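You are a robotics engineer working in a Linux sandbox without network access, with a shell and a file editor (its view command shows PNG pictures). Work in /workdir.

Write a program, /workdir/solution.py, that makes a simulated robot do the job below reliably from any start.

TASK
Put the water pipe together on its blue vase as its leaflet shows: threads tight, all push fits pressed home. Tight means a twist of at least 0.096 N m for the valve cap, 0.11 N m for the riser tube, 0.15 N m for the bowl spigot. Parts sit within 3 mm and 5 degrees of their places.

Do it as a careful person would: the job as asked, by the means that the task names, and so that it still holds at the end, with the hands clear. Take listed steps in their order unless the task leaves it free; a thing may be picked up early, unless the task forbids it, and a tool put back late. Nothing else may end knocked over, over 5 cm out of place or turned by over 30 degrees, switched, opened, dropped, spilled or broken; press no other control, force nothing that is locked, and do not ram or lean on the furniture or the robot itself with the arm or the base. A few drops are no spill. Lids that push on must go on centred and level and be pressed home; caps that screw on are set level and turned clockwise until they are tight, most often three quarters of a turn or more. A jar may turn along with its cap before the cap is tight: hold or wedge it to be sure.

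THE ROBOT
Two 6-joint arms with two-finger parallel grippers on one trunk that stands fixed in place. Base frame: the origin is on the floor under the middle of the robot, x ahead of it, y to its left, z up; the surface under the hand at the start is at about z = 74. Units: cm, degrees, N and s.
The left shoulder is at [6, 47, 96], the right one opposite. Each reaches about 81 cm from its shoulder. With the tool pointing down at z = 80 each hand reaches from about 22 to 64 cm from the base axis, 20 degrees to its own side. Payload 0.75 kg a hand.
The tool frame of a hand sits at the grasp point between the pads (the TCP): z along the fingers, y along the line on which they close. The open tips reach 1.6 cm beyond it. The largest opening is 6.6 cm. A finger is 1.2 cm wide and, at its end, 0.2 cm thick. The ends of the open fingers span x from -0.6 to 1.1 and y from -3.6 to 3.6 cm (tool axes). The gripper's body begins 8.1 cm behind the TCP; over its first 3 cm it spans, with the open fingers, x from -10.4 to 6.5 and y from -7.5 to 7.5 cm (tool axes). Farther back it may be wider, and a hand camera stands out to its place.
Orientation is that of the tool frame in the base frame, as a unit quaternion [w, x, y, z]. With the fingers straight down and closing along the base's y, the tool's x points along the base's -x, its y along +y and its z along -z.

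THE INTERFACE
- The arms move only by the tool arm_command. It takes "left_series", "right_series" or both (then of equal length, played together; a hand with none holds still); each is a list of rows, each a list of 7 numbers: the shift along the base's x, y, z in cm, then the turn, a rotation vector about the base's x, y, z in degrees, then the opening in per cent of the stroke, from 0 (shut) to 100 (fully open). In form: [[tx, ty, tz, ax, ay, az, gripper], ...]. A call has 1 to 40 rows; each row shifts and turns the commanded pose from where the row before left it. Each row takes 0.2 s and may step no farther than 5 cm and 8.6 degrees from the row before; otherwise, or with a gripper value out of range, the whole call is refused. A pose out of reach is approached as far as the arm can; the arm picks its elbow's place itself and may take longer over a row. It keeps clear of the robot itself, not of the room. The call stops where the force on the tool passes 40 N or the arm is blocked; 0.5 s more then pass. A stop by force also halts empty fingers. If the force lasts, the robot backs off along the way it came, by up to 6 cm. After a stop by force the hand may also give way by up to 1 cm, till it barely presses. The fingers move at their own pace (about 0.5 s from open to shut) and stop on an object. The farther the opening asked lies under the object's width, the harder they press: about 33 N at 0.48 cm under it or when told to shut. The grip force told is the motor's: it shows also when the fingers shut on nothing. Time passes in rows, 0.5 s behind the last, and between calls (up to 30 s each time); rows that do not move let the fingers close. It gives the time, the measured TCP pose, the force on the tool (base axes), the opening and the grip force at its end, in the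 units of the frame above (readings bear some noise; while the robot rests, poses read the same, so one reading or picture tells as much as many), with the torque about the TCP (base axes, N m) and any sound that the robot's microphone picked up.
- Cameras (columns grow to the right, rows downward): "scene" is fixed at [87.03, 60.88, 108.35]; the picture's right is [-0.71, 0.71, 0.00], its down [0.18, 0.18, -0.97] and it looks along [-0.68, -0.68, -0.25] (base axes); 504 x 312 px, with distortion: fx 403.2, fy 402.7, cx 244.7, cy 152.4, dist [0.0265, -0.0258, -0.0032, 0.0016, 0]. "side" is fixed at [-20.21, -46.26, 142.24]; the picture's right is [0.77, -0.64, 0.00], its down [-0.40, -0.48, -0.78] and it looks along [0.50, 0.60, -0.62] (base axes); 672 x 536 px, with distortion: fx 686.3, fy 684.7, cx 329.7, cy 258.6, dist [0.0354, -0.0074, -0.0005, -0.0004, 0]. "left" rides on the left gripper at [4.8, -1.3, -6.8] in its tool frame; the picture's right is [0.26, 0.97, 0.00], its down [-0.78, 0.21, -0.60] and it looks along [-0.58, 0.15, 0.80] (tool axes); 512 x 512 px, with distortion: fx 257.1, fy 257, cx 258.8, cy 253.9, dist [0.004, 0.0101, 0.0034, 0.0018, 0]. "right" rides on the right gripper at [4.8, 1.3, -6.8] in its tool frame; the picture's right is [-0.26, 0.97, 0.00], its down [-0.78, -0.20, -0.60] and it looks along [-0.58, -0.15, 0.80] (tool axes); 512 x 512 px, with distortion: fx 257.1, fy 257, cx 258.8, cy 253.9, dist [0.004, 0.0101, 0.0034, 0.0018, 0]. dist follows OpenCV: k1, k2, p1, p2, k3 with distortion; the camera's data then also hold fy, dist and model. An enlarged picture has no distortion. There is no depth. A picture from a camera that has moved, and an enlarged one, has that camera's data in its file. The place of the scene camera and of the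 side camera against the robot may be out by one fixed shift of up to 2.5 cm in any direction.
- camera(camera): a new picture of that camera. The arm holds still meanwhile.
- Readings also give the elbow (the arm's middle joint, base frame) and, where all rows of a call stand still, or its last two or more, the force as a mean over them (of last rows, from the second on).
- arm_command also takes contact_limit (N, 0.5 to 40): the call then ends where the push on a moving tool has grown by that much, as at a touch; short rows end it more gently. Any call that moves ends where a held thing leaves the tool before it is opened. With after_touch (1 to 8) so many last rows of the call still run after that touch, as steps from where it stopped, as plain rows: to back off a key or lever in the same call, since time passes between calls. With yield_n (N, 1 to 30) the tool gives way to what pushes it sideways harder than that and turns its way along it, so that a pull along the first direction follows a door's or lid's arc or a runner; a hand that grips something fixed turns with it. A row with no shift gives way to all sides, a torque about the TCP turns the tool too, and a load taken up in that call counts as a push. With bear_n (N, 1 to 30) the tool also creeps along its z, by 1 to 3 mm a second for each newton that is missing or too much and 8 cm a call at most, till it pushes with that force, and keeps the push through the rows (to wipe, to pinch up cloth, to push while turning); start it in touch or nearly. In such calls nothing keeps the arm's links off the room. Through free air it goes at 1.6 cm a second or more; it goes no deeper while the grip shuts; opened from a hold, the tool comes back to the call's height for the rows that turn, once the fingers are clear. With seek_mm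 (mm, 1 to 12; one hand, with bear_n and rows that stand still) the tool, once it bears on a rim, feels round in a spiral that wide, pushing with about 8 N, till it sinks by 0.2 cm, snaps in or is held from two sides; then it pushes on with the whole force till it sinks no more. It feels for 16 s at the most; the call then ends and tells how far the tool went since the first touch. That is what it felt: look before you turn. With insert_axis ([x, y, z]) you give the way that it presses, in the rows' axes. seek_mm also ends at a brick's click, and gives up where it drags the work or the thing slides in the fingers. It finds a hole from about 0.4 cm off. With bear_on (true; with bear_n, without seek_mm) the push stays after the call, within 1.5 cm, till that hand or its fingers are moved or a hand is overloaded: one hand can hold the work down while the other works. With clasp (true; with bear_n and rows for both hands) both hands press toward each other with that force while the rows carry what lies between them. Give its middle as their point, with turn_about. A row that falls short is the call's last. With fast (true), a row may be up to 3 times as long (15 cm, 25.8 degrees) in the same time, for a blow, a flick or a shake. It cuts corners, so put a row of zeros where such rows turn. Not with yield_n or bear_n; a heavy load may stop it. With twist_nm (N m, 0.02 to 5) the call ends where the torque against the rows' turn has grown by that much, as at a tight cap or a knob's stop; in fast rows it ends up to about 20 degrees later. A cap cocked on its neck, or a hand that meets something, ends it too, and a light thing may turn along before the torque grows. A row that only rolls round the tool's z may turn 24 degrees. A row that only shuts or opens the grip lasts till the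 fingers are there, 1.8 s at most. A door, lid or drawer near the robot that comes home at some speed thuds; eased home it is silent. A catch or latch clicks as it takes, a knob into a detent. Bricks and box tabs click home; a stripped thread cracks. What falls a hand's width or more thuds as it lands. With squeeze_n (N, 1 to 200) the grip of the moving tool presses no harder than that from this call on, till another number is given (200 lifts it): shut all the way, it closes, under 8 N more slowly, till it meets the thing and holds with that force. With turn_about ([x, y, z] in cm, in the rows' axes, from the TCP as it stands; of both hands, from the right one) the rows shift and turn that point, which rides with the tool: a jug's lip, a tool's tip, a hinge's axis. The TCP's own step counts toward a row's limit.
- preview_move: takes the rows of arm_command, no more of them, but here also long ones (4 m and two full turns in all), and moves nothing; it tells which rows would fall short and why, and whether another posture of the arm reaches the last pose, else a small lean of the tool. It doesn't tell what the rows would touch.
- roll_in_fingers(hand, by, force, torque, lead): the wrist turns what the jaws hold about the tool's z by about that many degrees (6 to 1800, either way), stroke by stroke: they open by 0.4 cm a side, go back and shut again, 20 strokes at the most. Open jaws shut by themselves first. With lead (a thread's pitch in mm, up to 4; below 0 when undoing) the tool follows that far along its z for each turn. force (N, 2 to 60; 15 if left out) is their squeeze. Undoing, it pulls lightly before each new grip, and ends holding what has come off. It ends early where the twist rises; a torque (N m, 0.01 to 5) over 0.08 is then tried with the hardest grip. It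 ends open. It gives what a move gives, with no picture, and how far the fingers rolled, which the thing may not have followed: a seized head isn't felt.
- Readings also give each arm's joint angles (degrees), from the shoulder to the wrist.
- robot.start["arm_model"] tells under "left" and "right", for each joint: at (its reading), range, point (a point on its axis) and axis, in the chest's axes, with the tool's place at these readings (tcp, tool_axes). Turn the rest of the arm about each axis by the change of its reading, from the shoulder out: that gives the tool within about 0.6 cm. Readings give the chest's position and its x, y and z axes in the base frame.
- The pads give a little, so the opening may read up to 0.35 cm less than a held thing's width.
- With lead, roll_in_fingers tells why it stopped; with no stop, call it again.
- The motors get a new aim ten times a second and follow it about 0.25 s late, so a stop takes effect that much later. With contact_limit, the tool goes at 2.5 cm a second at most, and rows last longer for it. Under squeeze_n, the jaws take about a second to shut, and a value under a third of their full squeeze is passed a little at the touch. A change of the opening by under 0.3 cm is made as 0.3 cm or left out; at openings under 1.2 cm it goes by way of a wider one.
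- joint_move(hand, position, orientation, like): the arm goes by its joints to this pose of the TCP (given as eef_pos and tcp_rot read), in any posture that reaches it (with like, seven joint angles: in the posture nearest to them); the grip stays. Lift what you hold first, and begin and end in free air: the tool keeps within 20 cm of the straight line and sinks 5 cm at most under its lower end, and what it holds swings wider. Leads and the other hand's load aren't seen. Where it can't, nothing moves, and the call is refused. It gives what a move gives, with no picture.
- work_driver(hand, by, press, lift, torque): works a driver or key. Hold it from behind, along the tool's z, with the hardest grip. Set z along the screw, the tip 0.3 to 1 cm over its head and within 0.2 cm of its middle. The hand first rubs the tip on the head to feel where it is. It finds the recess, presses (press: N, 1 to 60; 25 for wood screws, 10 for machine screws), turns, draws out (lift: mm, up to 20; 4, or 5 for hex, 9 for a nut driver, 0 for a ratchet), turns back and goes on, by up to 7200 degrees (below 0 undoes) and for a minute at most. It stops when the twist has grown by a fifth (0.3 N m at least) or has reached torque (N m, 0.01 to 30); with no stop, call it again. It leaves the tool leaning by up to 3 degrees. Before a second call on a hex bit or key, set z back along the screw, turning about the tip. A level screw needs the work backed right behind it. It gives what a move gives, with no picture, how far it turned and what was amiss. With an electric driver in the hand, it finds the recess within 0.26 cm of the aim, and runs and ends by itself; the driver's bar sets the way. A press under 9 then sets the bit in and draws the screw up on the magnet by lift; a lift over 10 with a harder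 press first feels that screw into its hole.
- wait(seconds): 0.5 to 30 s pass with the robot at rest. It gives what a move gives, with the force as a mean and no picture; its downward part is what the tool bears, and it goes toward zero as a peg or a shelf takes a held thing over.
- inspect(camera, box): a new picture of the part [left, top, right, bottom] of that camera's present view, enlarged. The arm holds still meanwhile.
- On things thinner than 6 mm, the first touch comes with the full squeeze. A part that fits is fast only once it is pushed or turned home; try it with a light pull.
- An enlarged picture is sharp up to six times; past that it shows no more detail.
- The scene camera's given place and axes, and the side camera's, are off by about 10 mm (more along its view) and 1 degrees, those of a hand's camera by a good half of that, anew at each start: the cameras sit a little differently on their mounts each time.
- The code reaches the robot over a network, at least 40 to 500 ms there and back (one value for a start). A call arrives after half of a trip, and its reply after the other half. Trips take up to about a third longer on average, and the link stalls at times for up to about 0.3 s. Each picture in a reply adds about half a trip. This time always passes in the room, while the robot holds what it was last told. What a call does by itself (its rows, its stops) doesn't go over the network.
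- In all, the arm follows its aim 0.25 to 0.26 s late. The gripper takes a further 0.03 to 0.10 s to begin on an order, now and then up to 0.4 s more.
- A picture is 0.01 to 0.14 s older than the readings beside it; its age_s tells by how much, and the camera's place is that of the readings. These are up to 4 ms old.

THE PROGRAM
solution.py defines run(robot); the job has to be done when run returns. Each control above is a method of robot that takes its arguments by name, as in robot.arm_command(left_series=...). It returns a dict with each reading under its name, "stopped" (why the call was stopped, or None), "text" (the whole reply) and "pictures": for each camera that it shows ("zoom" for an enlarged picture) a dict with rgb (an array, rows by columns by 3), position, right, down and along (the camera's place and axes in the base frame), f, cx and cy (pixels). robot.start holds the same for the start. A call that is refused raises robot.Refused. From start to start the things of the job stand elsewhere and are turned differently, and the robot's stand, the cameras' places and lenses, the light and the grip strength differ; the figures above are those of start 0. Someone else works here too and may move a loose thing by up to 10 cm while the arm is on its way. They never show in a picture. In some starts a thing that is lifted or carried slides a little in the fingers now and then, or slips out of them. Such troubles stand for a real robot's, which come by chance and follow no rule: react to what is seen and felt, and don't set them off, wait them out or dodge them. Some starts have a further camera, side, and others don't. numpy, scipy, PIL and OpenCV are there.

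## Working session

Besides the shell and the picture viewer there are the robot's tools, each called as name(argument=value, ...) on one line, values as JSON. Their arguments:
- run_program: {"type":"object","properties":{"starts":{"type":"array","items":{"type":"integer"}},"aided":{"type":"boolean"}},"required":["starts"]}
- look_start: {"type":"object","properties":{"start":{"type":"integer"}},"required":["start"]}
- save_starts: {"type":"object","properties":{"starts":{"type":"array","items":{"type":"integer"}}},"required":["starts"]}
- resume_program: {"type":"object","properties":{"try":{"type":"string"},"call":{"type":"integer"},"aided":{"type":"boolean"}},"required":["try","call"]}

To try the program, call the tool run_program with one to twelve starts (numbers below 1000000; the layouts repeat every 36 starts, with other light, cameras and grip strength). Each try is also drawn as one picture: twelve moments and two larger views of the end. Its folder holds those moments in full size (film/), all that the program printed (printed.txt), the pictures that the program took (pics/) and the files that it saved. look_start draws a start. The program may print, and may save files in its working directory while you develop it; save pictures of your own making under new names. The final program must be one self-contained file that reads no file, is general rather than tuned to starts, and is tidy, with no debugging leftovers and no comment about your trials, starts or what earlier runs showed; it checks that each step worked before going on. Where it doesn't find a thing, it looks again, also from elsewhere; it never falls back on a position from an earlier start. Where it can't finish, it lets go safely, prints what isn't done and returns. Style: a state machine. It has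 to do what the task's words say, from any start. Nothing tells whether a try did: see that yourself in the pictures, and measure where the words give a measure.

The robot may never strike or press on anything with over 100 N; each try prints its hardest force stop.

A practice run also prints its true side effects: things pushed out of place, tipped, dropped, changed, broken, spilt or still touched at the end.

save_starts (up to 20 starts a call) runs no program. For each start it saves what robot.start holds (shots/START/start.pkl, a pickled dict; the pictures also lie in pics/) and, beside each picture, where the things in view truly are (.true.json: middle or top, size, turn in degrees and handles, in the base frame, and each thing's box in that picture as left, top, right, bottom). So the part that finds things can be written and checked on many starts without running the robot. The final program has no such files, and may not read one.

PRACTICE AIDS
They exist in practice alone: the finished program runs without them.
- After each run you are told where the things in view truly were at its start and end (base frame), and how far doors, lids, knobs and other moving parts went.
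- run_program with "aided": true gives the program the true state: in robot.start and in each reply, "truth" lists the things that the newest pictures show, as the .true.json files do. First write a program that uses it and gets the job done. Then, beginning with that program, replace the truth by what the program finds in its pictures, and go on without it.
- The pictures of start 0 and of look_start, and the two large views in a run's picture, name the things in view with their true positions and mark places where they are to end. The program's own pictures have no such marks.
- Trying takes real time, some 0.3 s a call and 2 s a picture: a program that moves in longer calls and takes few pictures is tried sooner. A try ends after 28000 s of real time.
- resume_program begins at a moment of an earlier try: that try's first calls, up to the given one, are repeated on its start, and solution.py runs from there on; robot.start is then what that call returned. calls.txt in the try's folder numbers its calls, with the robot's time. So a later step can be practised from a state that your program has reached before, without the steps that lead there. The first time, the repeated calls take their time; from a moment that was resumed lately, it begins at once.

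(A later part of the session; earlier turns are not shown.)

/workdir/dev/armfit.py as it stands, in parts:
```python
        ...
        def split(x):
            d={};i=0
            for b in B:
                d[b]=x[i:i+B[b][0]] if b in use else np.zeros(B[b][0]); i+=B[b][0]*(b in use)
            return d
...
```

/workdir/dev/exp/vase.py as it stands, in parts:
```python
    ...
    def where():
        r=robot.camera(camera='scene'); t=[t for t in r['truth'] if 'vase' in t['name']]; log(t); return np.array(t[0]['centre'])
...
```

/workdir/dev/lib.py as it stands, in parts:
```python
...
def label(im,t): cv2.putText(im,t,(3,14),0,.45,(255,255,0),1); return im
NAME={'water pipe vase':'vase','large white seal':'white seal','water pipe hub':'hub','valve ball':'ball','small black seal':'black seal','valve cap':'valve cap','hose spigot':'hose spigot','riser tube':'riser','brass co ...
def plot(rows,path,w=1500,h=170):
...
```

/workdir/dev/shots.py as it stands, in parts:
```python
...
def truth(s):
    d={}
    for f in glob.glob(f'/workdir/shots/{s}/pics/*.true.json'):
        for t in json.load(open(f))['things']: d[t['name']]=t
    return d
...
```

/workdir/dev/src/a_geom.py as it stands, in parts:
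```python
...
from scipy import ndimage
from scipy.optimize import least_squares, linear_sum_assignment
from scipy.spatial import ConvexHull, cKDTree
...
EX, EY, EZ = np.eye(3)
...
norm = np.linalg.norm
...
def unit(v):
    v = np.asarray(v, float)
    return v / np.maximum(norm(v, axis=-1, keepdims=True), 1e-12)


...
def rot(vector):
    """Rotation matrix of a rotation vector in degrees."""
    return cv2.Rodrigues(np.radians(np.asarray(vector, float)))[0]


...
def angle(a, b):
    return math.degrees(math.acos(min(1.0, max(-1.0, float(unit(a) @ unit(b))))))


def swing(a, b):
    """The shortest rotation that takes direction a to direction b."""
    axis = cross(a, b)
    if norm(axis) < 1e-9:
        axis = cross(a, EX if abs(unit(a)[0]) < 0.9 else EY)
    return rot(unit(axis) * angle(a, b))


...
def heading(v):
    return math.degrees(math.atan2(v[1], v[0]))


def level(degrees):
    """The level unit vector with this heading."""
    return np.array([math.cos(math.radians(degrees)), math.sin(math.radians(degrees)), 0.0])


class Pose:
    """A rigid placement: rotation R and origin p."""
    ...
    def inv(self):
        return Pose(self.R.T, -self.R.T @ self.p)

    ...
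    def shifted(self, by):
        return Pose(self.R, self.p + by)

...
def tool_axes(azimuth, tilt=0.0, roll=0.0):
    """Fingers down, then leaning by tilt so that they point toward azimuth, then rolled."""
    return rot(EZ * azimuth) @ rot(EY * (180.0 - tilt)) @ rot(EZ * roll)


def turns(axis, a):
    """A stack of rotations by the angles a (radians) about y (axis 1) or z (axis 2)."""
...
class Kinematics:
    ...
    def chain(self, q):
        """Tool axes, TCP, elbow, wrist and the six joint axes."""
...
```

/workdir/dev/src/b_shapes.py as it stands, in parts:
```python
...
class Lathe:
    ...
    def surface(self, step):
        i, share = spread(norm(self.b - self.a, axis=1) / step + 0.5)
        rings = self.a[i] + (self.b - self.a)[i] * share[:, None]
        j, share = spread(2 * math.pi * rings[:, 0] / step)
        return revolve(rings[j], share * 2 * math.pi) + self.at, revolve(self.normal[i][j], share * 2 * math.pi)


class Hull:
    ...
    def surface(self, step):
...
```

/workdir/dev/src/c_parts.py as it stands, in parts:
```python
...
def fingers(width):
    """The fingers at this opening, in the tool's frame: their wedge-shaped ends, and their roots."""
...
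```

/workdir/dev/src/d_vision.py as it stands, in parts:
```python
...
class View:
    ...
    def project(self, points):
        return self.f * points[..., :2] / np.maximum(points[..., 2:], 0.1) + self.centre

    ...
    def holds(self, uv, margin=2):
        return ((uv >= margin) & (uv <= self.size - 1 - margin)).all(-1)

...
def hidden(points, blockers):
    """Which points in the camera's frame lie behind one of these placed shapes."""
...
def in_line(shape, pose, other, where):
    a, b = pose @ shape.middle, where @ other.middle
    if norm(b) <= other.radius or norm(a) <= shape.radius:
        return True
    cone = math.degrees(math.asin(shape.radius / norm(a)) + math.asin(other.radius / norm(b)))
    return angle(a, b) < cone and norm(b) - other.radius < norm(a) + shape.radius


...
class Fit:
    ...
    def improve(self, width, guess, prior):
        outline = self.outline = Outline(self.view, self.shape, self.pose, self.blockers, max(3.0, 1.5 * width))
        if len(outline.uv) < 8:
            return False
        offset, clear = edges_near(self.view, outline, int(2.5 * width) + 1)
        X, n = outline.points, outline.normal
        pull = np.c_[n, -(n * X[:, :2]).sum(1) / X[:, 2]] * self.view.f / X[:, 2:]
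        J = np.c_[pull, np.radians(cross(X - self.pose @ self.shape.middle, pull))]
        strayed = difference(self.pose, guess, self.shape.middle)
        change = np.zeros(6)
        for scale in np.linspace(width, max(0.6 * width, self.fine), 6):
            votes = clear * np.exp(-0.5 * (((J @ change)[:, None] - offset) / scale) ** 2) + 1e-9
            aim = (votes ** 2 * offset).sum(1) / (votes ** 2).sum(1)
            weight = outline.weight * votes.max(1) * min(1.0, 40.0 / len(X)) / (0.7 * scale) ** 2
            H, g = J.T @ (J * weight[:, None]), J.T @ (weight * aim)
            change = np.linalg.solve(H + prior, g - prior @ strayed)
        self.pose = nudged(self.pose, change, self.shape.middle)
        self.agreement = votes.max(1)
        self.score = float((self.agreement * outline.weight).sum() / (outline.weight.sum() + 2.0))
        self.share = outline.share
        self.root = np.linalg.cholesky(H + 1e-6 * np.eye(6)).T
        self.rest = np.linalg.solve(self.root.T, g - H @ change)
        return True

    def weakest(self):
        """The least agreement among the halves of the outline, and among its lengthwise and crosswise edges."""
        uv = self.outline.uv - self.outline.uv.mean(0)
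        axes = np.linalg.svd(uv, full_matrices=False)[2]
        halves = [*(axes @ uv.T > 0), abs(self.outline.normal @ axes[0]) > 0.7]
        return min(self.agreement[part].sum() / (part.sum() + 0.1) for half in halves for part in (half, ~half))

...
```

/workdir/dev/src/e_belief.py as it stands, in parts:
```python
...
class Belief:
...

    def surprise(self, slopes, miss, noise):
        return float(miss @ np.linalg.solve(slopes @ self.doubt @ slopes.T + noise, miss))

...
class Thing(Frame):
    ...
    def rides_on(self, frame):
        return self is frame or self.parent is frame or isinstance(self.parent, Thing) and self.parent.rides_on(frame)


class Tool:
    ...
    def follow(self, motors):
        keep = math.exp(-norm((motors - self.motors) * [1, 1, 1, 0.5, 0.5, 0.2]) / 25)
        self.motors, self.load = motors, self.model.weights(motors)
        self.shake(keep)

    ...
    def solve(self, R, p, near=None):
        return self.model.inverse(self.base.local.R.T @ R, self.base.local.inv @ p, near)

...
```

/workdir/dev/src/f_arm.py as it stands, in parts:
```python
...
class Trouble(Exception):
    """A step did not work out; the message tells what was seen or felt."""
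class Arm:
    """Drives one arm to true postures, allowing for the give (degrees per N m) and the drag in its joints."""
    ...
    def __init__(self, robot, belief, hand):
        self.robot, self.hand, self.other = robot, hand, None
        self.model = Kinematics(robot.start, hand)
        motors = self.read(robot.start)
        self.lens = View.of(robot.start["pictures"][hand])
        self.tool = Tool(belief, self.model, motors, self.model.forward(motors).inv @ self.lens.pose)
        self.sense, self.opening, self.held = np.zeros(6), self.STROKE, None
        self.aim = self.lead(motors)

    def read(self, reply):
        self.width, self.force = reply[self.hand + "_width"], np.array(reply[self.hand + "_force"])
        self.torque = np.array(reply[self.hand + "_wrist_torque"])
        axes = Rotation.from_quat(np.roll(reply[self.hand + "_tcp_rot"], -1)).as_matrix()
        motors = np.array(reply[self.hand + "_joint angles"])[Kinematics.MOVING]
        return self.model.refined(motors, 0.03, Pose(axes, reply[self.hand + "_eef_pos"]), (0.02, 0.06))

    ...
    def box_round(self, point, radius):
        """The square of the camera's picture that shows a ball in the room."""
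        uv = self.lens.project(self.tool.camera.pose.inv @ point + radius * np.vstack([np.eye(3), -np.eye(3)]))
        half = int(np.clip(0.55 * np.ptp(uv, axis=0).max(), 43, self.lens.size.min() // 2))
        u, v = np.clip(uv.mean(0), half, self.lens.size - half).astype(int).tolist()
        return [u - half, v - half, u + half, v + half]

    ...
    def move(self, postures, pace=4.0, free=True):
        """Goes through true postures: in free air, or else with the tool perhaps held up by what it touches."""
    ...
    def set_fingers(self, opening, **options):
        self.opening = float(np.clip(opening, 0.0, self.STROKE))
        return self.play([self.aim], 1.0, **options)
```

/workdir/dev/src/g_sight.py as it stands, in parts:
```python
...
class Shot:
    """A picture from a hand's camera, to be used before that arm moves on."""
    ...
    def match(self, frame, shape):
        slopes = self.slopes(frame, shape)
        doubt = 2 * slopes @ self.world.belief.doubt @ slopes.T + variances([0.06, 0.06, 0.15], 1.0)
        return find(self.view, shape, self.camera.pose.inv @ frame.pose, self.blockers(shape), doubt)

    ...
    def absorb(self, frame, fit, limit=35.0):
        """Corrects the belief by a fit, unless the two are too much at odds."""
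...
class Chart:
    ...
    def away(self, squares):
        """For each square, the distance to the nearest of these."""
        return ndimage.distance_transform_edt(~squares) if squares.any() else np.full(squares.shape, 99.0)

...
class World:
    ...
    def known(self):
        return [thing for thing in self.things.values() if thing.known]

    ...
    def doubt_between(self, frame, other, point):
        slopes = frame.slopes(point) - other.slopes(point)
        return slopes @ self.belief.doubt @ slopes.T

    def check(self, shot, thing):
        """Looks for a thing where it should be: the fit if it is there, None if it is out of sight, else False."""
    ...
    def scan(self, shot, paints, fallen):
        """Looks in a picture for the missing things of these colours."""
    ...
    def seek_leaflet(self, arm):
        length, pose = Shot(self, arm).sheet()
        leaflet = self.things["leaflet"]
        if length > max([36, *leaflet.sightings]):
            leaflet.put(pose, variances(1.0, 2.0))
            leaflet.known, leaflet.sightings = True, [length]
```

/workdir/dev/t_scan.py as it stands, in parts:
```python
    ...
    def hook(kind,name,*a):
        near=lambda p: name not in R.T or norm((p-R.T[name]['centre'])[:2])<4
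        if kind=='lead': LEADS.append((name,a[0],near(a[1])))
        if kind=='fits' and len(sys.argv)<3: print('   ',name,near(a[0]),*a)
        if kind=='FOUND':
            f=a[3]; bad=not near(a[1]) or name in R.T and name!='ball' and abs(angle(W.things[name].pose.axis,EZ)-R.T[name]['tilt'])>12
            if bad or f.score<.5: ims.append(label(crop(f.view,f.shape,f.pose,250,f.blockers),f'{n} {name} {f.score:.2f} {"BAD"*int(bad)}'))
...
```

```bash
cd /workdir/dev; cat > src/h_plan.py <<'E'


# ---------------------------------------------------------------- the leaflet's steps, and ways to hold the parts

class Step:
    """A part's seat on the part under it, how far above the seat the two meet, and how it is made fast.

    A push fit is pressed with the fingertips at this (height, opening); a thread needs this torque (N m).
    """

    def __init__(self, name, onto, seat, entry, offset=0.0, press=None, torque=None):
        self.name, self.onto, self.entry, self.press, self.torque = name, onto, entry, press, torque
        self.seat = Pose(p=(offset, 0, seat))


STEPS = [
    Step("white seal", "vase", 8.9, 1.6, press=(2.5, 4.3)),
    Step("hub", "white seal", -6.0, 8.5, press=(10.6, 2.4)),
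    Step("ball", "hub", 10.7, 1.22, -PORT),
    Step("black seal", "hub", 11.11, 1.0, PORT, press=(1.8, 1.6)),
    Step("valve cap", "hub", 10.6, 1.32, -PORT, torque=0.096),
    Step("hose spigot", "black seal", 0.5, 1.3, press=(4.1, 0.0)),
    Step("riser", "hub", 10.6, 0.85, torque=0.11),
    Step("collar", "riser", 1.5, 6.9),
    Step("bead", "riser", 4.1, 4.3),
    Step("dish", "riser", 7.1, 1.3),
    Step("bowl spigot", "riser", 7.5, 0.9, torque=0.15),
    Step("orange seal", "bowl spigot", 1.3, 1.5, press=(0.79, 2.6)),
    Step("head", "orange seal", 0.79, 1.21, press=(5.2, 4.75)),
    Step("lid", "head", 4.55, 0.65, press=(3.29, 0.0)),
]

# Places to pinch: the point (x, z) on the part, its width there, and the slope of the wall in degrees.
HOLDS = {
    "vase": [(0, 9.3, 5.27, 0)], "white seal": [(0, 2.25, 5.3, 0)], "ball": [(0, 0.8, 1.2, 0)],
    "hub": [(PORT, 11.4, 2.3, 0), (-PORT, 11.35, 1.78, 0), (0, 9.8, 5.19, 0)],
    "black seal": [(0, 1.62, 2.3, 0)], "valve cap": [(0, 1.2, 2.58, 0)], "hose spigot": [(0, 3.3, 1.34, 0)],
    "riser": [(0, 3.2, 1.0, 0), (0, 6.0, 1.0, 0)], "collar": [(0, 1.3, 3.2, 0)], "bead": [(0, 1.75, 3.8, 0)],
    "dish": [(5.5, 1.05, 0.25, 33)], "bowl spigot": [(0, 0.9, 2.7, 0)], "orange seal": [(0, 1.45, 2.35, 0)],
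    "head": [(0, 4.55, 5.37, 0)], "lid": [(0, 2.85, 1.77, 0)],
}
SPINS = [Pose(rot(EZ * spin)) for spin in range(0, 360, 15)]
PARK = np.array([10.0, -25.0, 105.0, 0.0, 100.0, 0.0])


class Grip:
    """The tool's pose in a part's frame, the part's width there, and the opening that lets it in."""

    def __init__(self, point, R, width):
        self.pose, self.width = Pose(R, point - R @ PINCH), width
        self.opening = min(width + 1.5, Arm.STROKE)


@functools.lru_cache(None)
def grips(name):
    found = []
    for x, z, width, slope in HOLDS[name]:
        spins = (90, -90) if x else (0,) if SHAPES[name].round else (0, 180)
        for spin, tilt, side in itertools.product(spins, (0, 15, 28, 38, 60, 75, 90, 105), (1, -1)):
            if tilt or side > 0:
                found.append(Grip(np.array([x, 0, z]), rot(EY * slope) @ tool_axes(spin, side * tilt), width))
    return found


def alike(name, pose):
    """The poses that are the same to a thing as this one."""
    if not SHAPES[name].round:
        return [pose]
    plain = Pose(rot(EZ * heading(pose.axis)) @ rot(EY * angle(pose.axis, EZ)), pose.p)
    return [plain @ spin for spin in SPINS]


def backed(tool, distance):
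    return tool.shifted(-distance * tool.axis)


# ---------------------------------------------------------------- planning postures and routes

@functools.lru_cache(60)
def hand_balls(width):
    """Balls (x, y, z, radius) that cover the hand at this opening."""
    half = [(x, width / 2 + 0.08 + 0.27 * h, TIP - h, 0.08 + 0.17 * h) for h in (0.1, 0.6, 1.2, 2.0, 3.0, 4.2)
            for x in np.linspace(-0.1 - 0.25 * h, 0.76 + 0.08 * h, 3)]
    half += [(x, width / 2 + 1.5, z, 1.15) for x in (-1.7, 0, 1.7) for z in (-4.4, -6.2)]
    half += [(x, y, -8.5, 2.0) for x in (-1.1, 1.1) for y in (1.2, 3.7, 6.2)]
    half += [(4.9, 1.1, -7.5, 2.3), (-5.5, 0.5, -12, 3.2), (-8.2, 0.5, -12, 3.2)]
    return np.vstack([half, np.multiply(half, [1, -1, 1, 1]), [(0, 0, z, 4.0) for z in (-12.5, -16, -19.5)]])


def arm_balls(tool, q, balls):
    """The middles and radii of the balls round the hand and the forearm, for a stack of postures."""
    R, tcp, elbow, wrist, _ = tool.model.chain(q)
    forearm = elbow[:, None] + (wrist - elbow)[:, None] * np.linspace(0.2, 0.9, 7)[:, None]
    middles = np.concatenate([balls[:, :3] @ R.transpose(0, 2, 1) + tcp[:, None], forearm], 1)
    return tool.base.local @ middles, np.r_[balls[:, 3], np.full(7, 3.8)]


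def cloud(name, pose):
    shape = SHAPES[name]
    return pose @ shape.surface(0.4 if shape.radius < 15 else 1.2)[0]


class Space:
    """The room that an arm has among the things and the furniture."""

    def __init__(self, world, arm, *unless, more=(), floor=TABLE):
        self.world, self.arm, self.tool, self.floor = world, arm, arm.tool, floor
        moving = (*unless, arm.tool)
        points = [cloud(thing.name, thing.pose) for thing in world.known() if not any(map(thing.rides_on, moving))]
        self.tree = cKDTree(np.vstack([*points, *more, np.zeros((1, 3))]), balanced_tree=False)
        self.clutter = world.chart.away(world.chart.clutter())

    def balls(self):
        """The balls round the hand as it is now, and round what it holds."""
        loads = [self.tool.pose.inv @ thing.pose @ thing.shape.surface(1.0)[0] for thing in self.world.known()
                 if thing.rides_on(self.tool)]
        width = self.arm.width if loads else max(self.arm.width, self.arm.opening)
        return np.vstack([hand_balls(round(width, 1))] + [np.c_[load, np.full(len(load), 0.2)] for load in loads])

    def gaps(self, q, balls):
        """For each posture, the least gap between the arm and the room."""
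        points, radii = arm_balls(self.tool, q, balls)
        x, z = points[..., 0], points[..., 2]
        things = np.minimum(self.tree.query(points, distance_upper_bound=6.5)[0], 6.5)
        trunk = np.hypot(np.maximum(x - 16.5, 0), np.maximum(z - 83.5, 0))
        clutter = np.hypot(self.world.chart.read(self.clutter, points), np.maximum(z - TABLE - 3, 0))
        return np.minimum(np.min([things, trunk, z - self.floor + 0.5], 0) - radii, np.maximum(clutter - radii, 0.25)).min(1)

    def apart(self, q, balls):
        """For each posture, the least gap to the other arm, where it is and where it is about to be."""
        other = self.arm.other
        theirs, sizes = arm_balls(other.tool, np.array([other.tool.q, *other.claims]), hand_balls(round(other.width)))
        points, radii = arm_balls(self.tool, q, balls)
        distance, nearest = cKDTree(theirs.reshape(-1, 3)).query(points, 3)
        return (distance - sizes[nearest % len(sizes)] - radii[:, None]).min((1, 2))

    def strain(self, q, room):
        """What a posture costs for being near a joint's limit, a straight wrist or a straight arm."""
        cost = 10 / (abs(room) + 1.5) + 4 * np.exp(-(q[:, 4] / 14) ** 2) + (q[:, 3] / 80) ** 2 + (q[:, 5] / 160) ** 4
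        return np.where(room > 0, cost, np.inf)

    def rate(self, tools, opening, rise):
        """What it costs to work at each of these tool poses, to back away from it and to rise from it."""
        R, p = np.array([tool.R for tool in tools]), np.array([tool.p for tool in tools])
        there = self.tool.solve(R, p)
        solved = [there] + [self.tool.solve(R, p + shift, there[0]) for shift in (-2 * R[..., 2], -5 * R[..., 2], rise * EZ)]
        cost = np.max([self.strain(q, room) for q, room in solved], 0)
        gap = np.full(len(tools), 1.8)
        for q, _ in solved:
            some = np.isfinite(cost) & (gap > 0.08)
            gap[some] = np.minimum(gap[some], self.gaps(q[some], hand_balls(round(opening, 1))))
        return np.where(gap > 0.08, cost + 1.2 / np.maximum(gap, 0.08), np.inf)

    def route(self, goal):
        """Postures that lead to the goal without touching anything, or None."""
        start, balls, random = self.tool.q, self.balls(), np.random.default_rng(0)
        nodes = [start, goal]
        for q in (start, goal):
            pose = self.tool.at(q)
            for shift in (4 * EZ, 9 * EZ, 15 * EZ, -6 * pose.axis, -12 * pose.axis):
                raised, room = self.tool.solve(pose.R, pose.p + shift, q)
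                nodes += [raised] * int(room > 0)
        for share, back, bend in random.uniform([-0.2, 5, -10], [1.2, 50, 35], (30, 3)):
            between = start + (goal - start) * np.clip(share + random.normal(0, 0.2, 6), 0, 1)
            nodes.append(np.clip(between + [0, -back, bend, 0, (back - bend) / 2, 0], *(self.tool.model.limits + [6, -6]).T))
        nodes = np.array(nodes)
        ends = np.minimum(self.gaps(nodes[:2], balls), self.apart(nodes[:2], balls) - 1)
        tips = self.tool.model.chain(nodes[:2])[1]

        def clear(a, b):
            q = np.linspace(a, b, int(abs(b - a) @ [1.0, 1.0, 0.8, 0.3, 0.4, 0.2] / 2.5) + 3)
            need = (ends - 0.25 + 0.15 * norm(self.tool.model.chain(q)[1][:, None] - tips, axis=-1)).min(1)
            return (np.minimum(self.gaps(q, balls), self.apart(q, balls) - 1) >= np.minimum(need, 2.0)).all()

        lengths = norm((nodes[:, None] - nodes) * [1, 1, 1, 0.6, 0.6, 0.4], axis=-1) + 6
        tried = set()
        while True:
            before = dijkstra(lengths, indices=0, return_predecessors=True)[1]
            if before[1] < 0:
                return None
            path = [1]
            while path[0]:
                path.insert(0, before[path[0]])
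            for edge in set(zip(path, path[1:])) - tried:
                tried.add(edge)
                lengths[edge] *= clear(*nodes[list(edge)])
            if all(lengths[edge] for edge in zip(path, path[1:])):
                return nodes[path[1:]]

    def viewpoint(self, points, distances, slopes, worth):
        """The posture from which the camera best sees these points; worth(sight, distance) rates a line of sight."""
        target, gaze = points.mean(0), swing([-0.2, 0, 1], EZ)
        lines = list(itertools.product(range(0, 360, 15), slopes))
        R = np.array([tool_axes(azimuth, 90 - slope) for azimuth, slope in lines])
        line, roll, distance = np.array(list(itertools.product(range(len(lines)), range(5), distances))).T
        sight = R[line, :, 2]
        R = R[line] @ turns(2, np.radians(60.0 * (roll - 2))) @ gaze
        eyes = target - sight * distance[:, None]
        q, room = self.tool.solve(R, eyes - R @ self.tool.mount.p)
        cost = 0.5 * self.strain(q, room - 2) + norm(q - self.tool.q, axis=1) / 150 - worth(sight, distance)
        other, balls = self.arm.other, self.balls()
        screens = [(shape, other.tool.pose) for shape in (HAND, *fingers(round(other.width, 2)))]
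        screens += [(thing.shape, thing.pose) for thing in self.world.known()]

        @functools.lru_cache(None)
        def hidden_share(k):
            eye = Pose(p=eyes[line == k][0]).inv
            near = [(shape, eye @ pose) for shape, pose in screens if in_line(
                SHAPES["white seal"], eye @ Pose(p=target), shape, eye @ pose)]
            return hidden(eye @ points, near).mean()

        best = np.inf, None
        for i in np.argsort(cost):
            if cost[i] >= best[0] - 1.0:
                break
            total = cost[i] + 5 * hidden_share(line[i])
            if total < best[0] and self.apart(q[[i]], balls)[0] > 3 and self.gaps(q[[i]], balls)[0] > 2.2:
                best = total, q[i]
        return best[1]


class Errand:
    """The best way for an arm to take a thing to one of some poses, from which the load can rise so far."""

    def __init__(self, space, thing, start, goals, rise):
        self.arm, self.thing, self.cost = space.arm, thing, np.inf
        starts = alike(thing.name, start)
        for grip in grips(thing.name):
            picking, pick = self.best(space, starts, grip, grip.opening, 4.0)
            if picking < self.cost - 1:
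                putting, put = self.best(space, goals, grip, min(grip.width + 0.9, Arm.STROKE), rise)
                if picking + putting < self.cost:
                    self.cost, self.grip, self.start, self.goal = picking + putting, grip, pick, put

    @staticmethod
    def best(space, poses, grip, opening, rise):
        down = np.array([pose.R[2] for pose in poses]) @ grip.pose.R
        some = np.flatnonzero((down[:, 2] < 0.3) & (abs(down[:, 1]) < 0.3 + abs(grip.pose.R[2, 1])))
        if not len(some):
            return np.inf, None
        cost = space.rate([poses[i] @ grip.pose for i in some], opening, rise)
        cost += np.degrees(np.arccos(np.minimum(-down[some, 2], 1))) / 30 + 5 * abs(abs(down[some, 1]) - abs(grip.pose.R[2, 1]))
        return cost.min(), poses[some[cost.argmin()]]
E
sed -i 's/^from scipy.optimize import least_squares, linear_sum_assignment/from scipy.sparse.csgraph import dijkstra/' src/a_geom.py
sed -i 's/^def DEBUG.*/from scipy.optimize import least_squares, linear_sum_assignment/' lib.py
sed -i 's/self.sense, self.opening, self.held = np.zeros(6), self.STROKE, None/self.sense, self.opening, self.held, self.claims = np.zeros(6), self.STROKE, None, []/' src/f_arm.py
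cat > src/i_look.py <<'E'


# ---------------------------------------------------------------- getting about and looking round

COLOURED = ("blue", "clay", "green", "orange", "wood", "brass", "red")
GREY = ("white", "black", "steel")
BOXES = ([128, 0, 384, 256], [0, 0, 256, 256], [256, 0, 512, 256])


class Crew:
    """The two arms, which keep out of each other's way and lend each other their eyes."""

    def __init__(self, robot):
        self.world = World(robot)
        self.arms, self.things, self.chart = self.world.arms, self.world.things, self.world.chart
        self.floor = TABLE + 15

    def space(self, arm, *unless, more=()):
        return Space(self.world, arm, *unless, more=more, floor=self.floor)

    def travel(self, arm, goal):
        """Takes an arm to a posture round all that is known to be in the way."""
        for attempt in range(3):
            route = self.space(arm).route(goal)
            if route is not None:
                arm.move(route, 3.0 if arm.held else 4.0)
                if abs(arm.tool.q - goal).max() < 6:
                    return
            elif attempt == 0 and goal is not PARK:
                self.park(arm.other)
        raise Trouble(f"the {arm.hand} arm found no clear way")

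    def park(self, arm):
        arm.claims = arm.other.claims = []
        self.travel(arm, PARK)

    def approach(self, arm, pose, *later):
        """Takes the tool to a pose, with the other arm clear of that and of the poses that are to follow."""
        near = arm.tool.solve(later[-1].R, later[-1].p)[0]
        postures = np.array([arm.tool.solve(each.R, each.p, near)[0] for each in (pose, *later)])
        space, arm.other.claims = self.space(arm), []
        if space.apart(postures, space.balls()).min() < 2.5:
            self.park(arm.other)
        self.travel(arm, postures[0])
        arm.claims = list(postures)

    def calibrate(self, arm):
        """Learns where the hand's camera sits, from pictures of the fingers at two openings."""
        for opening in (3.0, Arm.STROKE):
            arm.set_fingers(opening)
            shot = Shot(self.world, arm, [120, 120, 400, 400])
            fit = shot.match(arm.tool, fingers(round(arm.width, 2))[0])
            if fit.score > 0.3:
                shot.absorb(arm.tool, fit)

    def search(self, wanted, hope, views, fallen=False):
        """Looks over the table until the wanted things are found; hope() rates the chart's squares."""
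        self.chart.searched[:] = 0
        sights = [EZ]
        for count in range(views):
            if all(self.things[name].known for name in wanted):
                break
            promise = ndimage.gaussian_filter(hope() * 0.5 ** self.chart.searched, 7, mode="constant")
            spot = self.chart.spots[np.unravel_index(promise.argmax(), promise.shape)]
            self.chart.searched += norm(self.chart.spots - spot, axis=-1) < 9
            arm = min(self.arms, key=lambda arm: norm(spot - arm.model.shoulder))
            ring = spot + np.array([4 * level(azimuth) + EZ for azimuth in range(0, 360, 45)])
            if norm((arm.other.tool.pose.p - spot)[:2]) < 32:
                self.park(arm.other)
            arm.opening, arm.other.claims = Arm.STROKE, []
            q = self.space(arm).viewpoint(ring, (30, 34, 40), (50, 62, 74, 86), lambda sight, distance: (
                -3 * sight[:, 2] - distance / 10 - (sight @ np.transpose(sights)).max(1) ** 9))
            if q is not None:
                self.travel(arm, q)
                sights.append(unit(spot - arm.tool.camera.pose.p))
                self.sweep(arm, fallen or count > 7)

    def sweep(self, arm, fallen):
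        shots = [Shot(self.world, arm, box) for box in BOXES]
        for shot in shots:
            self.world.review(shot)
            self.world.scan(shot, COLOURED, fallen)
        if self.floor > TABLE:
            self.world.seek_leaflet(arm)
        for shot in shots:
            self.world.scan(shot, GREY, fallen)
        for shot in shots:
            self.chart.add(shot)

    def look(self, arm, point, radius, *things):
        """Checks things in one close picture of a place."""
        shot = Shot(self.world, arm, arm.box_round(point, radius))
        return [self.world.check(shot, thing) for thing in things]

    def watch(self, arm, thing, reference, point, radius):
        """Takes an arm to where its camera tells most about how a thing lies against another."""
        doubt = self.world.doubt_between(thing, reference, point)[:3, :3] + 0.02 ** 2 * np.eye(3)

        def worth(sight, distance):
            along = sight[:, :, None] * sight[:, None]
            gain = (along / 0.012 ** 2 + (np.eye(3) - along) / 0.0015 ** 2) / distance[:, None, None] ** 2
            return -np.log(np.trace(np.linalg.inv(np.linalg.inv(doubt) + gain), axis1=1, axis2=2)) - distance / 12

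        ring = point + np.array([radius * level(azimuth) + z * EZ for azimuth in range(0, 360, 45) for z in (-0.7, 0.7)])
        arm.opening = Arm.STROKE
        q = self.space(arm).viewpoint(ring, (15, 19, 24, 31), (12, 24, 38), worth)
        if q is None:
            raise Trouble(f"the {arm.hand} camera found no place from which to see the {thing.name}")
        self.travel(arm, q)
E
cat > exp/trace.py <<'E'


# ---- development tracing (not part of the final program)
import pickle, time, os, sys, traceback
cv2.setNumThreads(1)
np.set_printoptions(precision=2,suppress=True,linewidth=220)
NAME={'water pipe vase':'vase','large white seal':'white seal','water pipe hub':'hub','valve ball':'ball','small black seal':'black seal','valve cap':'valve cap','hose spigot':'hose spigot','riser tube':'riser','brass collar':'collar','green stem bead':'bead','coal dish':'dish','bowl spigot':'bowl spigot','orange bowl seal':'orange seal','clay pipe head':'head','coal lid':'lid'}
class T: f=None; n=0; t=0; truth={}; fresh={}; pics=0; last=None
def log(*a):
    if T.f is None: T.f=open('log.txt','w')
    print(f'[{T.n} {T.t:.0f}s c{time.process_time():.0f}]',*[round(float(x),2) if isinstance(x,(float,np.floating)) else x for x in a],file=T.f,flush=True)
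USUAL=('eef_pos','tcp_rot','force','torque','width','angles','elbow','chest','time','text','pictures','truth','stopped')
class Spy:
    def __init__(s,robot): s.robot=robot; s.start=robot.start; s.Refused=robot.Refused
    def __getattr__(s,name):
        def call(**k):
            r=getattr(s.robot,name)(**k); T.n+=1; T.t=r.get('time',T.t)
            if r.get('truth'): T.fresh={NAME[t['name']]:t for t in r['truth'] if t['name'] in NAME}; T.truth.update(T.fresh)
            if name not in('camera','inspect'):
                T.last=r; h=k.get('hand') or ('left' if 'left_series' in k else 'right')
                log('   .',name[:4],h[0],len(k.get(h+'_series',[])),{a:b for a,b in k.items() if 'series' not in a and a!='hand'} or '',np.array(r[h+'_eef_pos']),'F',np.array(r[h+'_force']),'M',np.array(r[h+'_wrist_torque']),'w',r[h+'_width'],r[h+'_grip_force'],r['stopped'] or '',{a:b for a,b in r.items() if not any(u in a for u in USUAL)} or '')
            return r
        return call
def overlay(fit,text,size=300):
    view,shape,pose=fit.view,fit.shape,fit.pose
    uv=view.project(pose@shape.corners); lo,hi=np.maximum(uv.min(0),0),np.minimum(uv.max(0),view.size); s=max((hi-lo).max()*1.3,20); c=(lo+hi)/2; k=size/s
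    M=np.array([[k,0,size/2-k*c[0]],[0,k,size/2-k*c[1]]]); im=cv2.warpAffine(view.rgb,M,(size,size),flags=cv2.INTER_CUBIC)
    if hasattr(fit,'agreement') and len(fit.agreement)==len(fit.outline.uv):
        for (u,v),a in zip(fit.outline.uv*k+M[:,2],fit.agreement): cv2.circle(im,(int(u*16),int(v*16)),10,(0,255,0) if a>.35 else (255,0,0),-1,cv2.LINE_AA,4)
    im=np.ascontiguousarray(im[::-1,::-1,::-1]); cv2.putText(im,text,(3,14),0,.45,(0,255,255),1)
    T.pics+=1; cv2.imwrite(f'fit_{T.n:04d}_{T.pics:04d}_{text.split(":")[0].replace(" ","_")}.jpg',im)
def after(cls,name):
    def wrap_(hook):
        old=getattr(cls,name)
        def new(*a,**k): r=old(*a,**k); hook(r,*a,**k); return r
        new.__name__=name; setattr(cls,name,new)
    return wrap_
def told(th):
    t=T.fresh.get(th.name)
    return f"at {th.middle} tilt {angle(th.pose.axis,EZ):.1f}"+(f" local {th.local.p} {th.local.axis}" if th.parent else '')+(f" TRUE {t['centre']} {t['tilt']} yaw {t['yaw']}" if t else '')
@after(Shot,'match')
def _(fit,shot,frame,shape): T.fit=fit; T.before=frame.pose@shape.middle
@after(World,'check')
def _(r,world,shot,th):
    f=T.fit
    if r is None and f.share<.15: return
    if not QUIET[0] or r is False: 
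        log('  check',shot.arm.hand[0],th.name,'ok' if r else r,'score',f.score,'share',f.share,'sur',round(getattr(f,'surprise',-1)),told(th)); overlay(f,f'{th.name}: {T.n} {f.score:.2f} {"ok" if r else r}')
QUIET=[0]
_review=World.review
def review(w,s): QUIET[0]=1; _review(w,s); QUIET[0]=0
World.review=review
@after(World,'admit')
def _(r,world,shot,th,fit): log('  FOUND',shot.arm.hand[0],th.name,fit.score,'weak',fit.weakest(),told(th)); overlay(fit,f'found {th.name}: {T.n} {fit.score:.2f}')
@after(Shot,'sheet')
def _(r,shot): log('  sheet',r[0],r[1].p,heading(r[1].R[:,0]))
class Saver(pickle.Pickler):
    def persistent_id(s,o):
        if isinstance(o,Spy): return ('robot',0)
        if isinstance(o,type) and globals().get(o.__name__) is o: return ('cls',o.__name__)
        if isinstance(o,Shape): return ('shape',[k for k in SHAPES if SHAPES[k] is o][0])
        if isinstance(o,Step): return ('step',STEPS.index(o))
def save(job,state):
    with open(f'ck_{T.n:04d}_{state}.pkl','wb') as f: Saver(f).dump((job,state,T.n))
def load(path,robot):
    class L(pickle.Unpickler):
        def persistent_load(s,i): return {'robot':lambda k:robot,'cls':globals().get,'shape':SHAPES.get,'step':STEPS.__getitem__}[i[0]](i[1])
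    job,state,T.n=L(open(path,'rb')).load(); return job,state
E
cat > exp/e1.py <<'E'
def run(robot):
    robot=Spy(robot); c=Crew(robot)
    for a in c.arms: a.lens.rgb=None; c.calibrate(a)
    def hope():
        P=[t.middle for t in c.world.known() if t.name in PAINT]+[np.array([40,0,TABLE])]
        d=cKDTree(P).query(c.chart.spots)[0]
        return np.exp(-(d/18)**2)
    c.search(list(SHAPES),hope,14)
    for t in c.things.values(): log(t.name,t.known,len(t.sightings),t.misses,t.middle,round(angle(t.pose.axis,EZ)),(t.middle-T.truth[t.name]['centre'],T.truth[t.name]['tilt']) if t.name in T.truth else '')
    for a in c.arms: log(a.tool.errors)
    save(c,'survey')
    cv2.imwrite('chart.png',cv2.resize(np.stack([c.chart.seen*40,c.chart.bare*40,c.chart.clutter()*255],-1).clip(0,255).astype(np.uint8)[::-1,::-1],None,fx=4,fy=4,interpolation=0))
E
cat > mk.sh <<'E'
#!/bin/bash
# mk.sh [exp]: build solution.py from src (+ tracing and an experiment)
cd /workdir/dev
if [ -z "$1" ]; then cat src/*.py > ../solution.py; else cat src/*.py exp/trace.py exp/$1.py > ../solution.py; fi
python3 -m py_compile ../solution.py && wc -l ../solution.py
E
chmod +x mk.sh; ./mk.sh e1; env | grep -i thread
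```

```text
1672 ../solution.py
```

run_program(starts=[6,4], aided=true)

```text
start 6: the program ran to its end; ended at 182 s after 166 calls; force stops 0; side effects: none; picture: runs/015_start6/film.png
truly, at the start (base frame, cm): water pipe vase middle [40.8, -13.7, 79.2], turned -88.0 degrees; valve ball middle [38.5, 5.5, 76.8], turned -90.0 degrees; brass collar middle [57.4, -13.8, 75.3], turned 17.0 degrees; green stem bead middle [35.8, -40.1, 75.5], turned -179.0 degrees; coal dish middle [53.2, -31.2, 74.8], turned 87.0 degrees; coal lid middle [39.1, -26.6, 75.6], turned -111.0 degrees; large white seal middle [48.1, -2.7, 75.2], turned 95.0 degrees; water pipe hub middle [50.0, 9.4, 76.6], turned 72.0 degrees; valve cap middle [55.7, -4.0, 75.0], turned -15.0 degrees; small black seal middle [53.1, 19.0, 74.9], turned -11.0 degrees; hose spigot middle [24.7, -38.2, 74.9], turned -95.0 degrees; riser tube middle [22.6, -17.3, 75.0], turned 115.0 degrees; bowl spigot middle [27.5, 15.9, 75.4], turned -9.0 degrees; orange bowl seal middle [42.4, -35.4, 75.0], turned -72.0 degrees; clay pipe head middle [26.9, -29.3, 76.6], turned -14.0 degrees; oak cap rail middle [40.5, 24.9, 75.3], turned 0.0 degrees
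truly, at the end (base frame, cm): water pipe vase middle [40.8, -13.7, 79.2], turned -88.0 degrees; valve ball middle [38.5, 5.5, 76.8], turned -90.0 degrees; brass collar middle [57.4, -13.8, 75.3], turned 17.0 degrees; green stem bead middle [35.8, -40.1, 75.5], turned -179.0 degrees; coal dish middle [53.2, -31.2, 74.8], turned 87.0 degrees; coal lid middle [39.1, -26.6, 75.6], turned -111.0 degrees; large white seal middle [48.1, -2.7, 75.2], turned 95.0 degrees; water pipe hub middle [50.0, 9.4, 76.6], turned 72.0 degrees; valve cap middle [55.7, -4.0, 75.0], turned -15.0 degrees; small black seal middle [53.1, 19.0, 74.9], turned -11.0 degrees; hose spigot middle [24.7, -38.2, 74.9], turned -95.0 degrees; riser tube middle [22.6, -17.3, 75.0], turned 115.0 degrees; bowl spigot middle [27.5, 15.9, 75.4], turned -9.0 degrees; orange bowl seal middle [42.4, -35.4, 75.0], turned -72.0 degrees; clay pipe head middle [26.9, -29.3, 76.6], turned -14.0 degrees; dome stud middle [27.9, 39.2, 76.8], turned -90.0 degrees

start 4: the program ran to its end; ended at 131 s after 113 calls; force stops 0; side effects: none; picture: runs/015_start4/film.png
truly, at the start (base frame, cm): water pipe vase middle [50.0, -3.3, 79.2], turned 92.0 degrees; valve ball middle [43.5, 15.5, 76.8], turned -90.0 degrees; brass collar middle [35.3, -2.1, 75.3], turned 170.0 degrees; green stem bead middle [27.8, -14.2, 75.5], turned 63.0 degrees; coal dish middle [53.2, -18.2, 74.8], turned -79.0 degrees; coal lid middle [39.5, -18.2, 75.6], turned 166.0 degrees; large white seal middle [32.1, 8.3, 75.2], turned -100.0 degrees; water pipe hub middle [39.3, 23.6, 76.6], turned -172.0 degrees; valve cap middle [28.3, 20.2, 75.0], turned 156.0 degrees; small black seal middle [35.9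, -9.5, 74.9], turned -125.0 degrees; hose spigot middle [50.7, 9.1, 74.9], turned 18.0 degrees; riser tube middle [59.3, 5.6, 75.0], turned 142.0 degrees; bowl spigot middle [61.8, -5.3, 75.4], turned 65.0 degrees; orange bowl seal middle [45.7, -29.5, 75.0], turned -173.0 degrees; clay pipe head middle [37.2, -28.3, 76.6], turned 158.0 degrees; oak cap rail middle [45.5, 34.9, 75.3], turned 0.0 degrees
truly, at the end (base frame, cm): water pipe vase middle [50.0, -3.3, 79.2], turned 92.0 degrees; valve ball middle [43.5, 15.5, 76.8], turned -90.0 degrees; brass collar middle [35.3, -2.1, 75.3], turned 170.0 degrees; green stem bead middle [27.8, -14.2, 75.5], turned 63.0 degrees; coal dish middle [53.2, -18.2, 74.8], turned -79.0 degrees; coal lid middle [39.5, -18.2, 75.6], turned 166.0 degrees; large white seal middle [32.1, 8.3, 75.2], turned -100.0 degrees; water pipe hub middle [39.3, 23.6, 76.6], turned -172.0 degrees; valve cap middle [28.3, 20.2, 75.0], turned 156.0 degrees; small black seal middle [35.9, -9.5, 74.9], turned -125.0 degrees; hose spigot middle [50.7, 9.1, 74.9], turned 18.0 degrees; riser tube middle [59.3, 5.6, 75.0], turned 142.0 degrees; bowl spigot middle [61.8, -5.3, 75.4], turned 65.0 degrees; orange bowl seal middle [45.7, -29.5, 75.0], turned -173.0 degrees; clay pipe head middle [37.2, -28.3, 76.6], turned 158.0 degrees; oak cap rail middle [45.5, 34.9, 75.3], turned 0.0 degrees
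```

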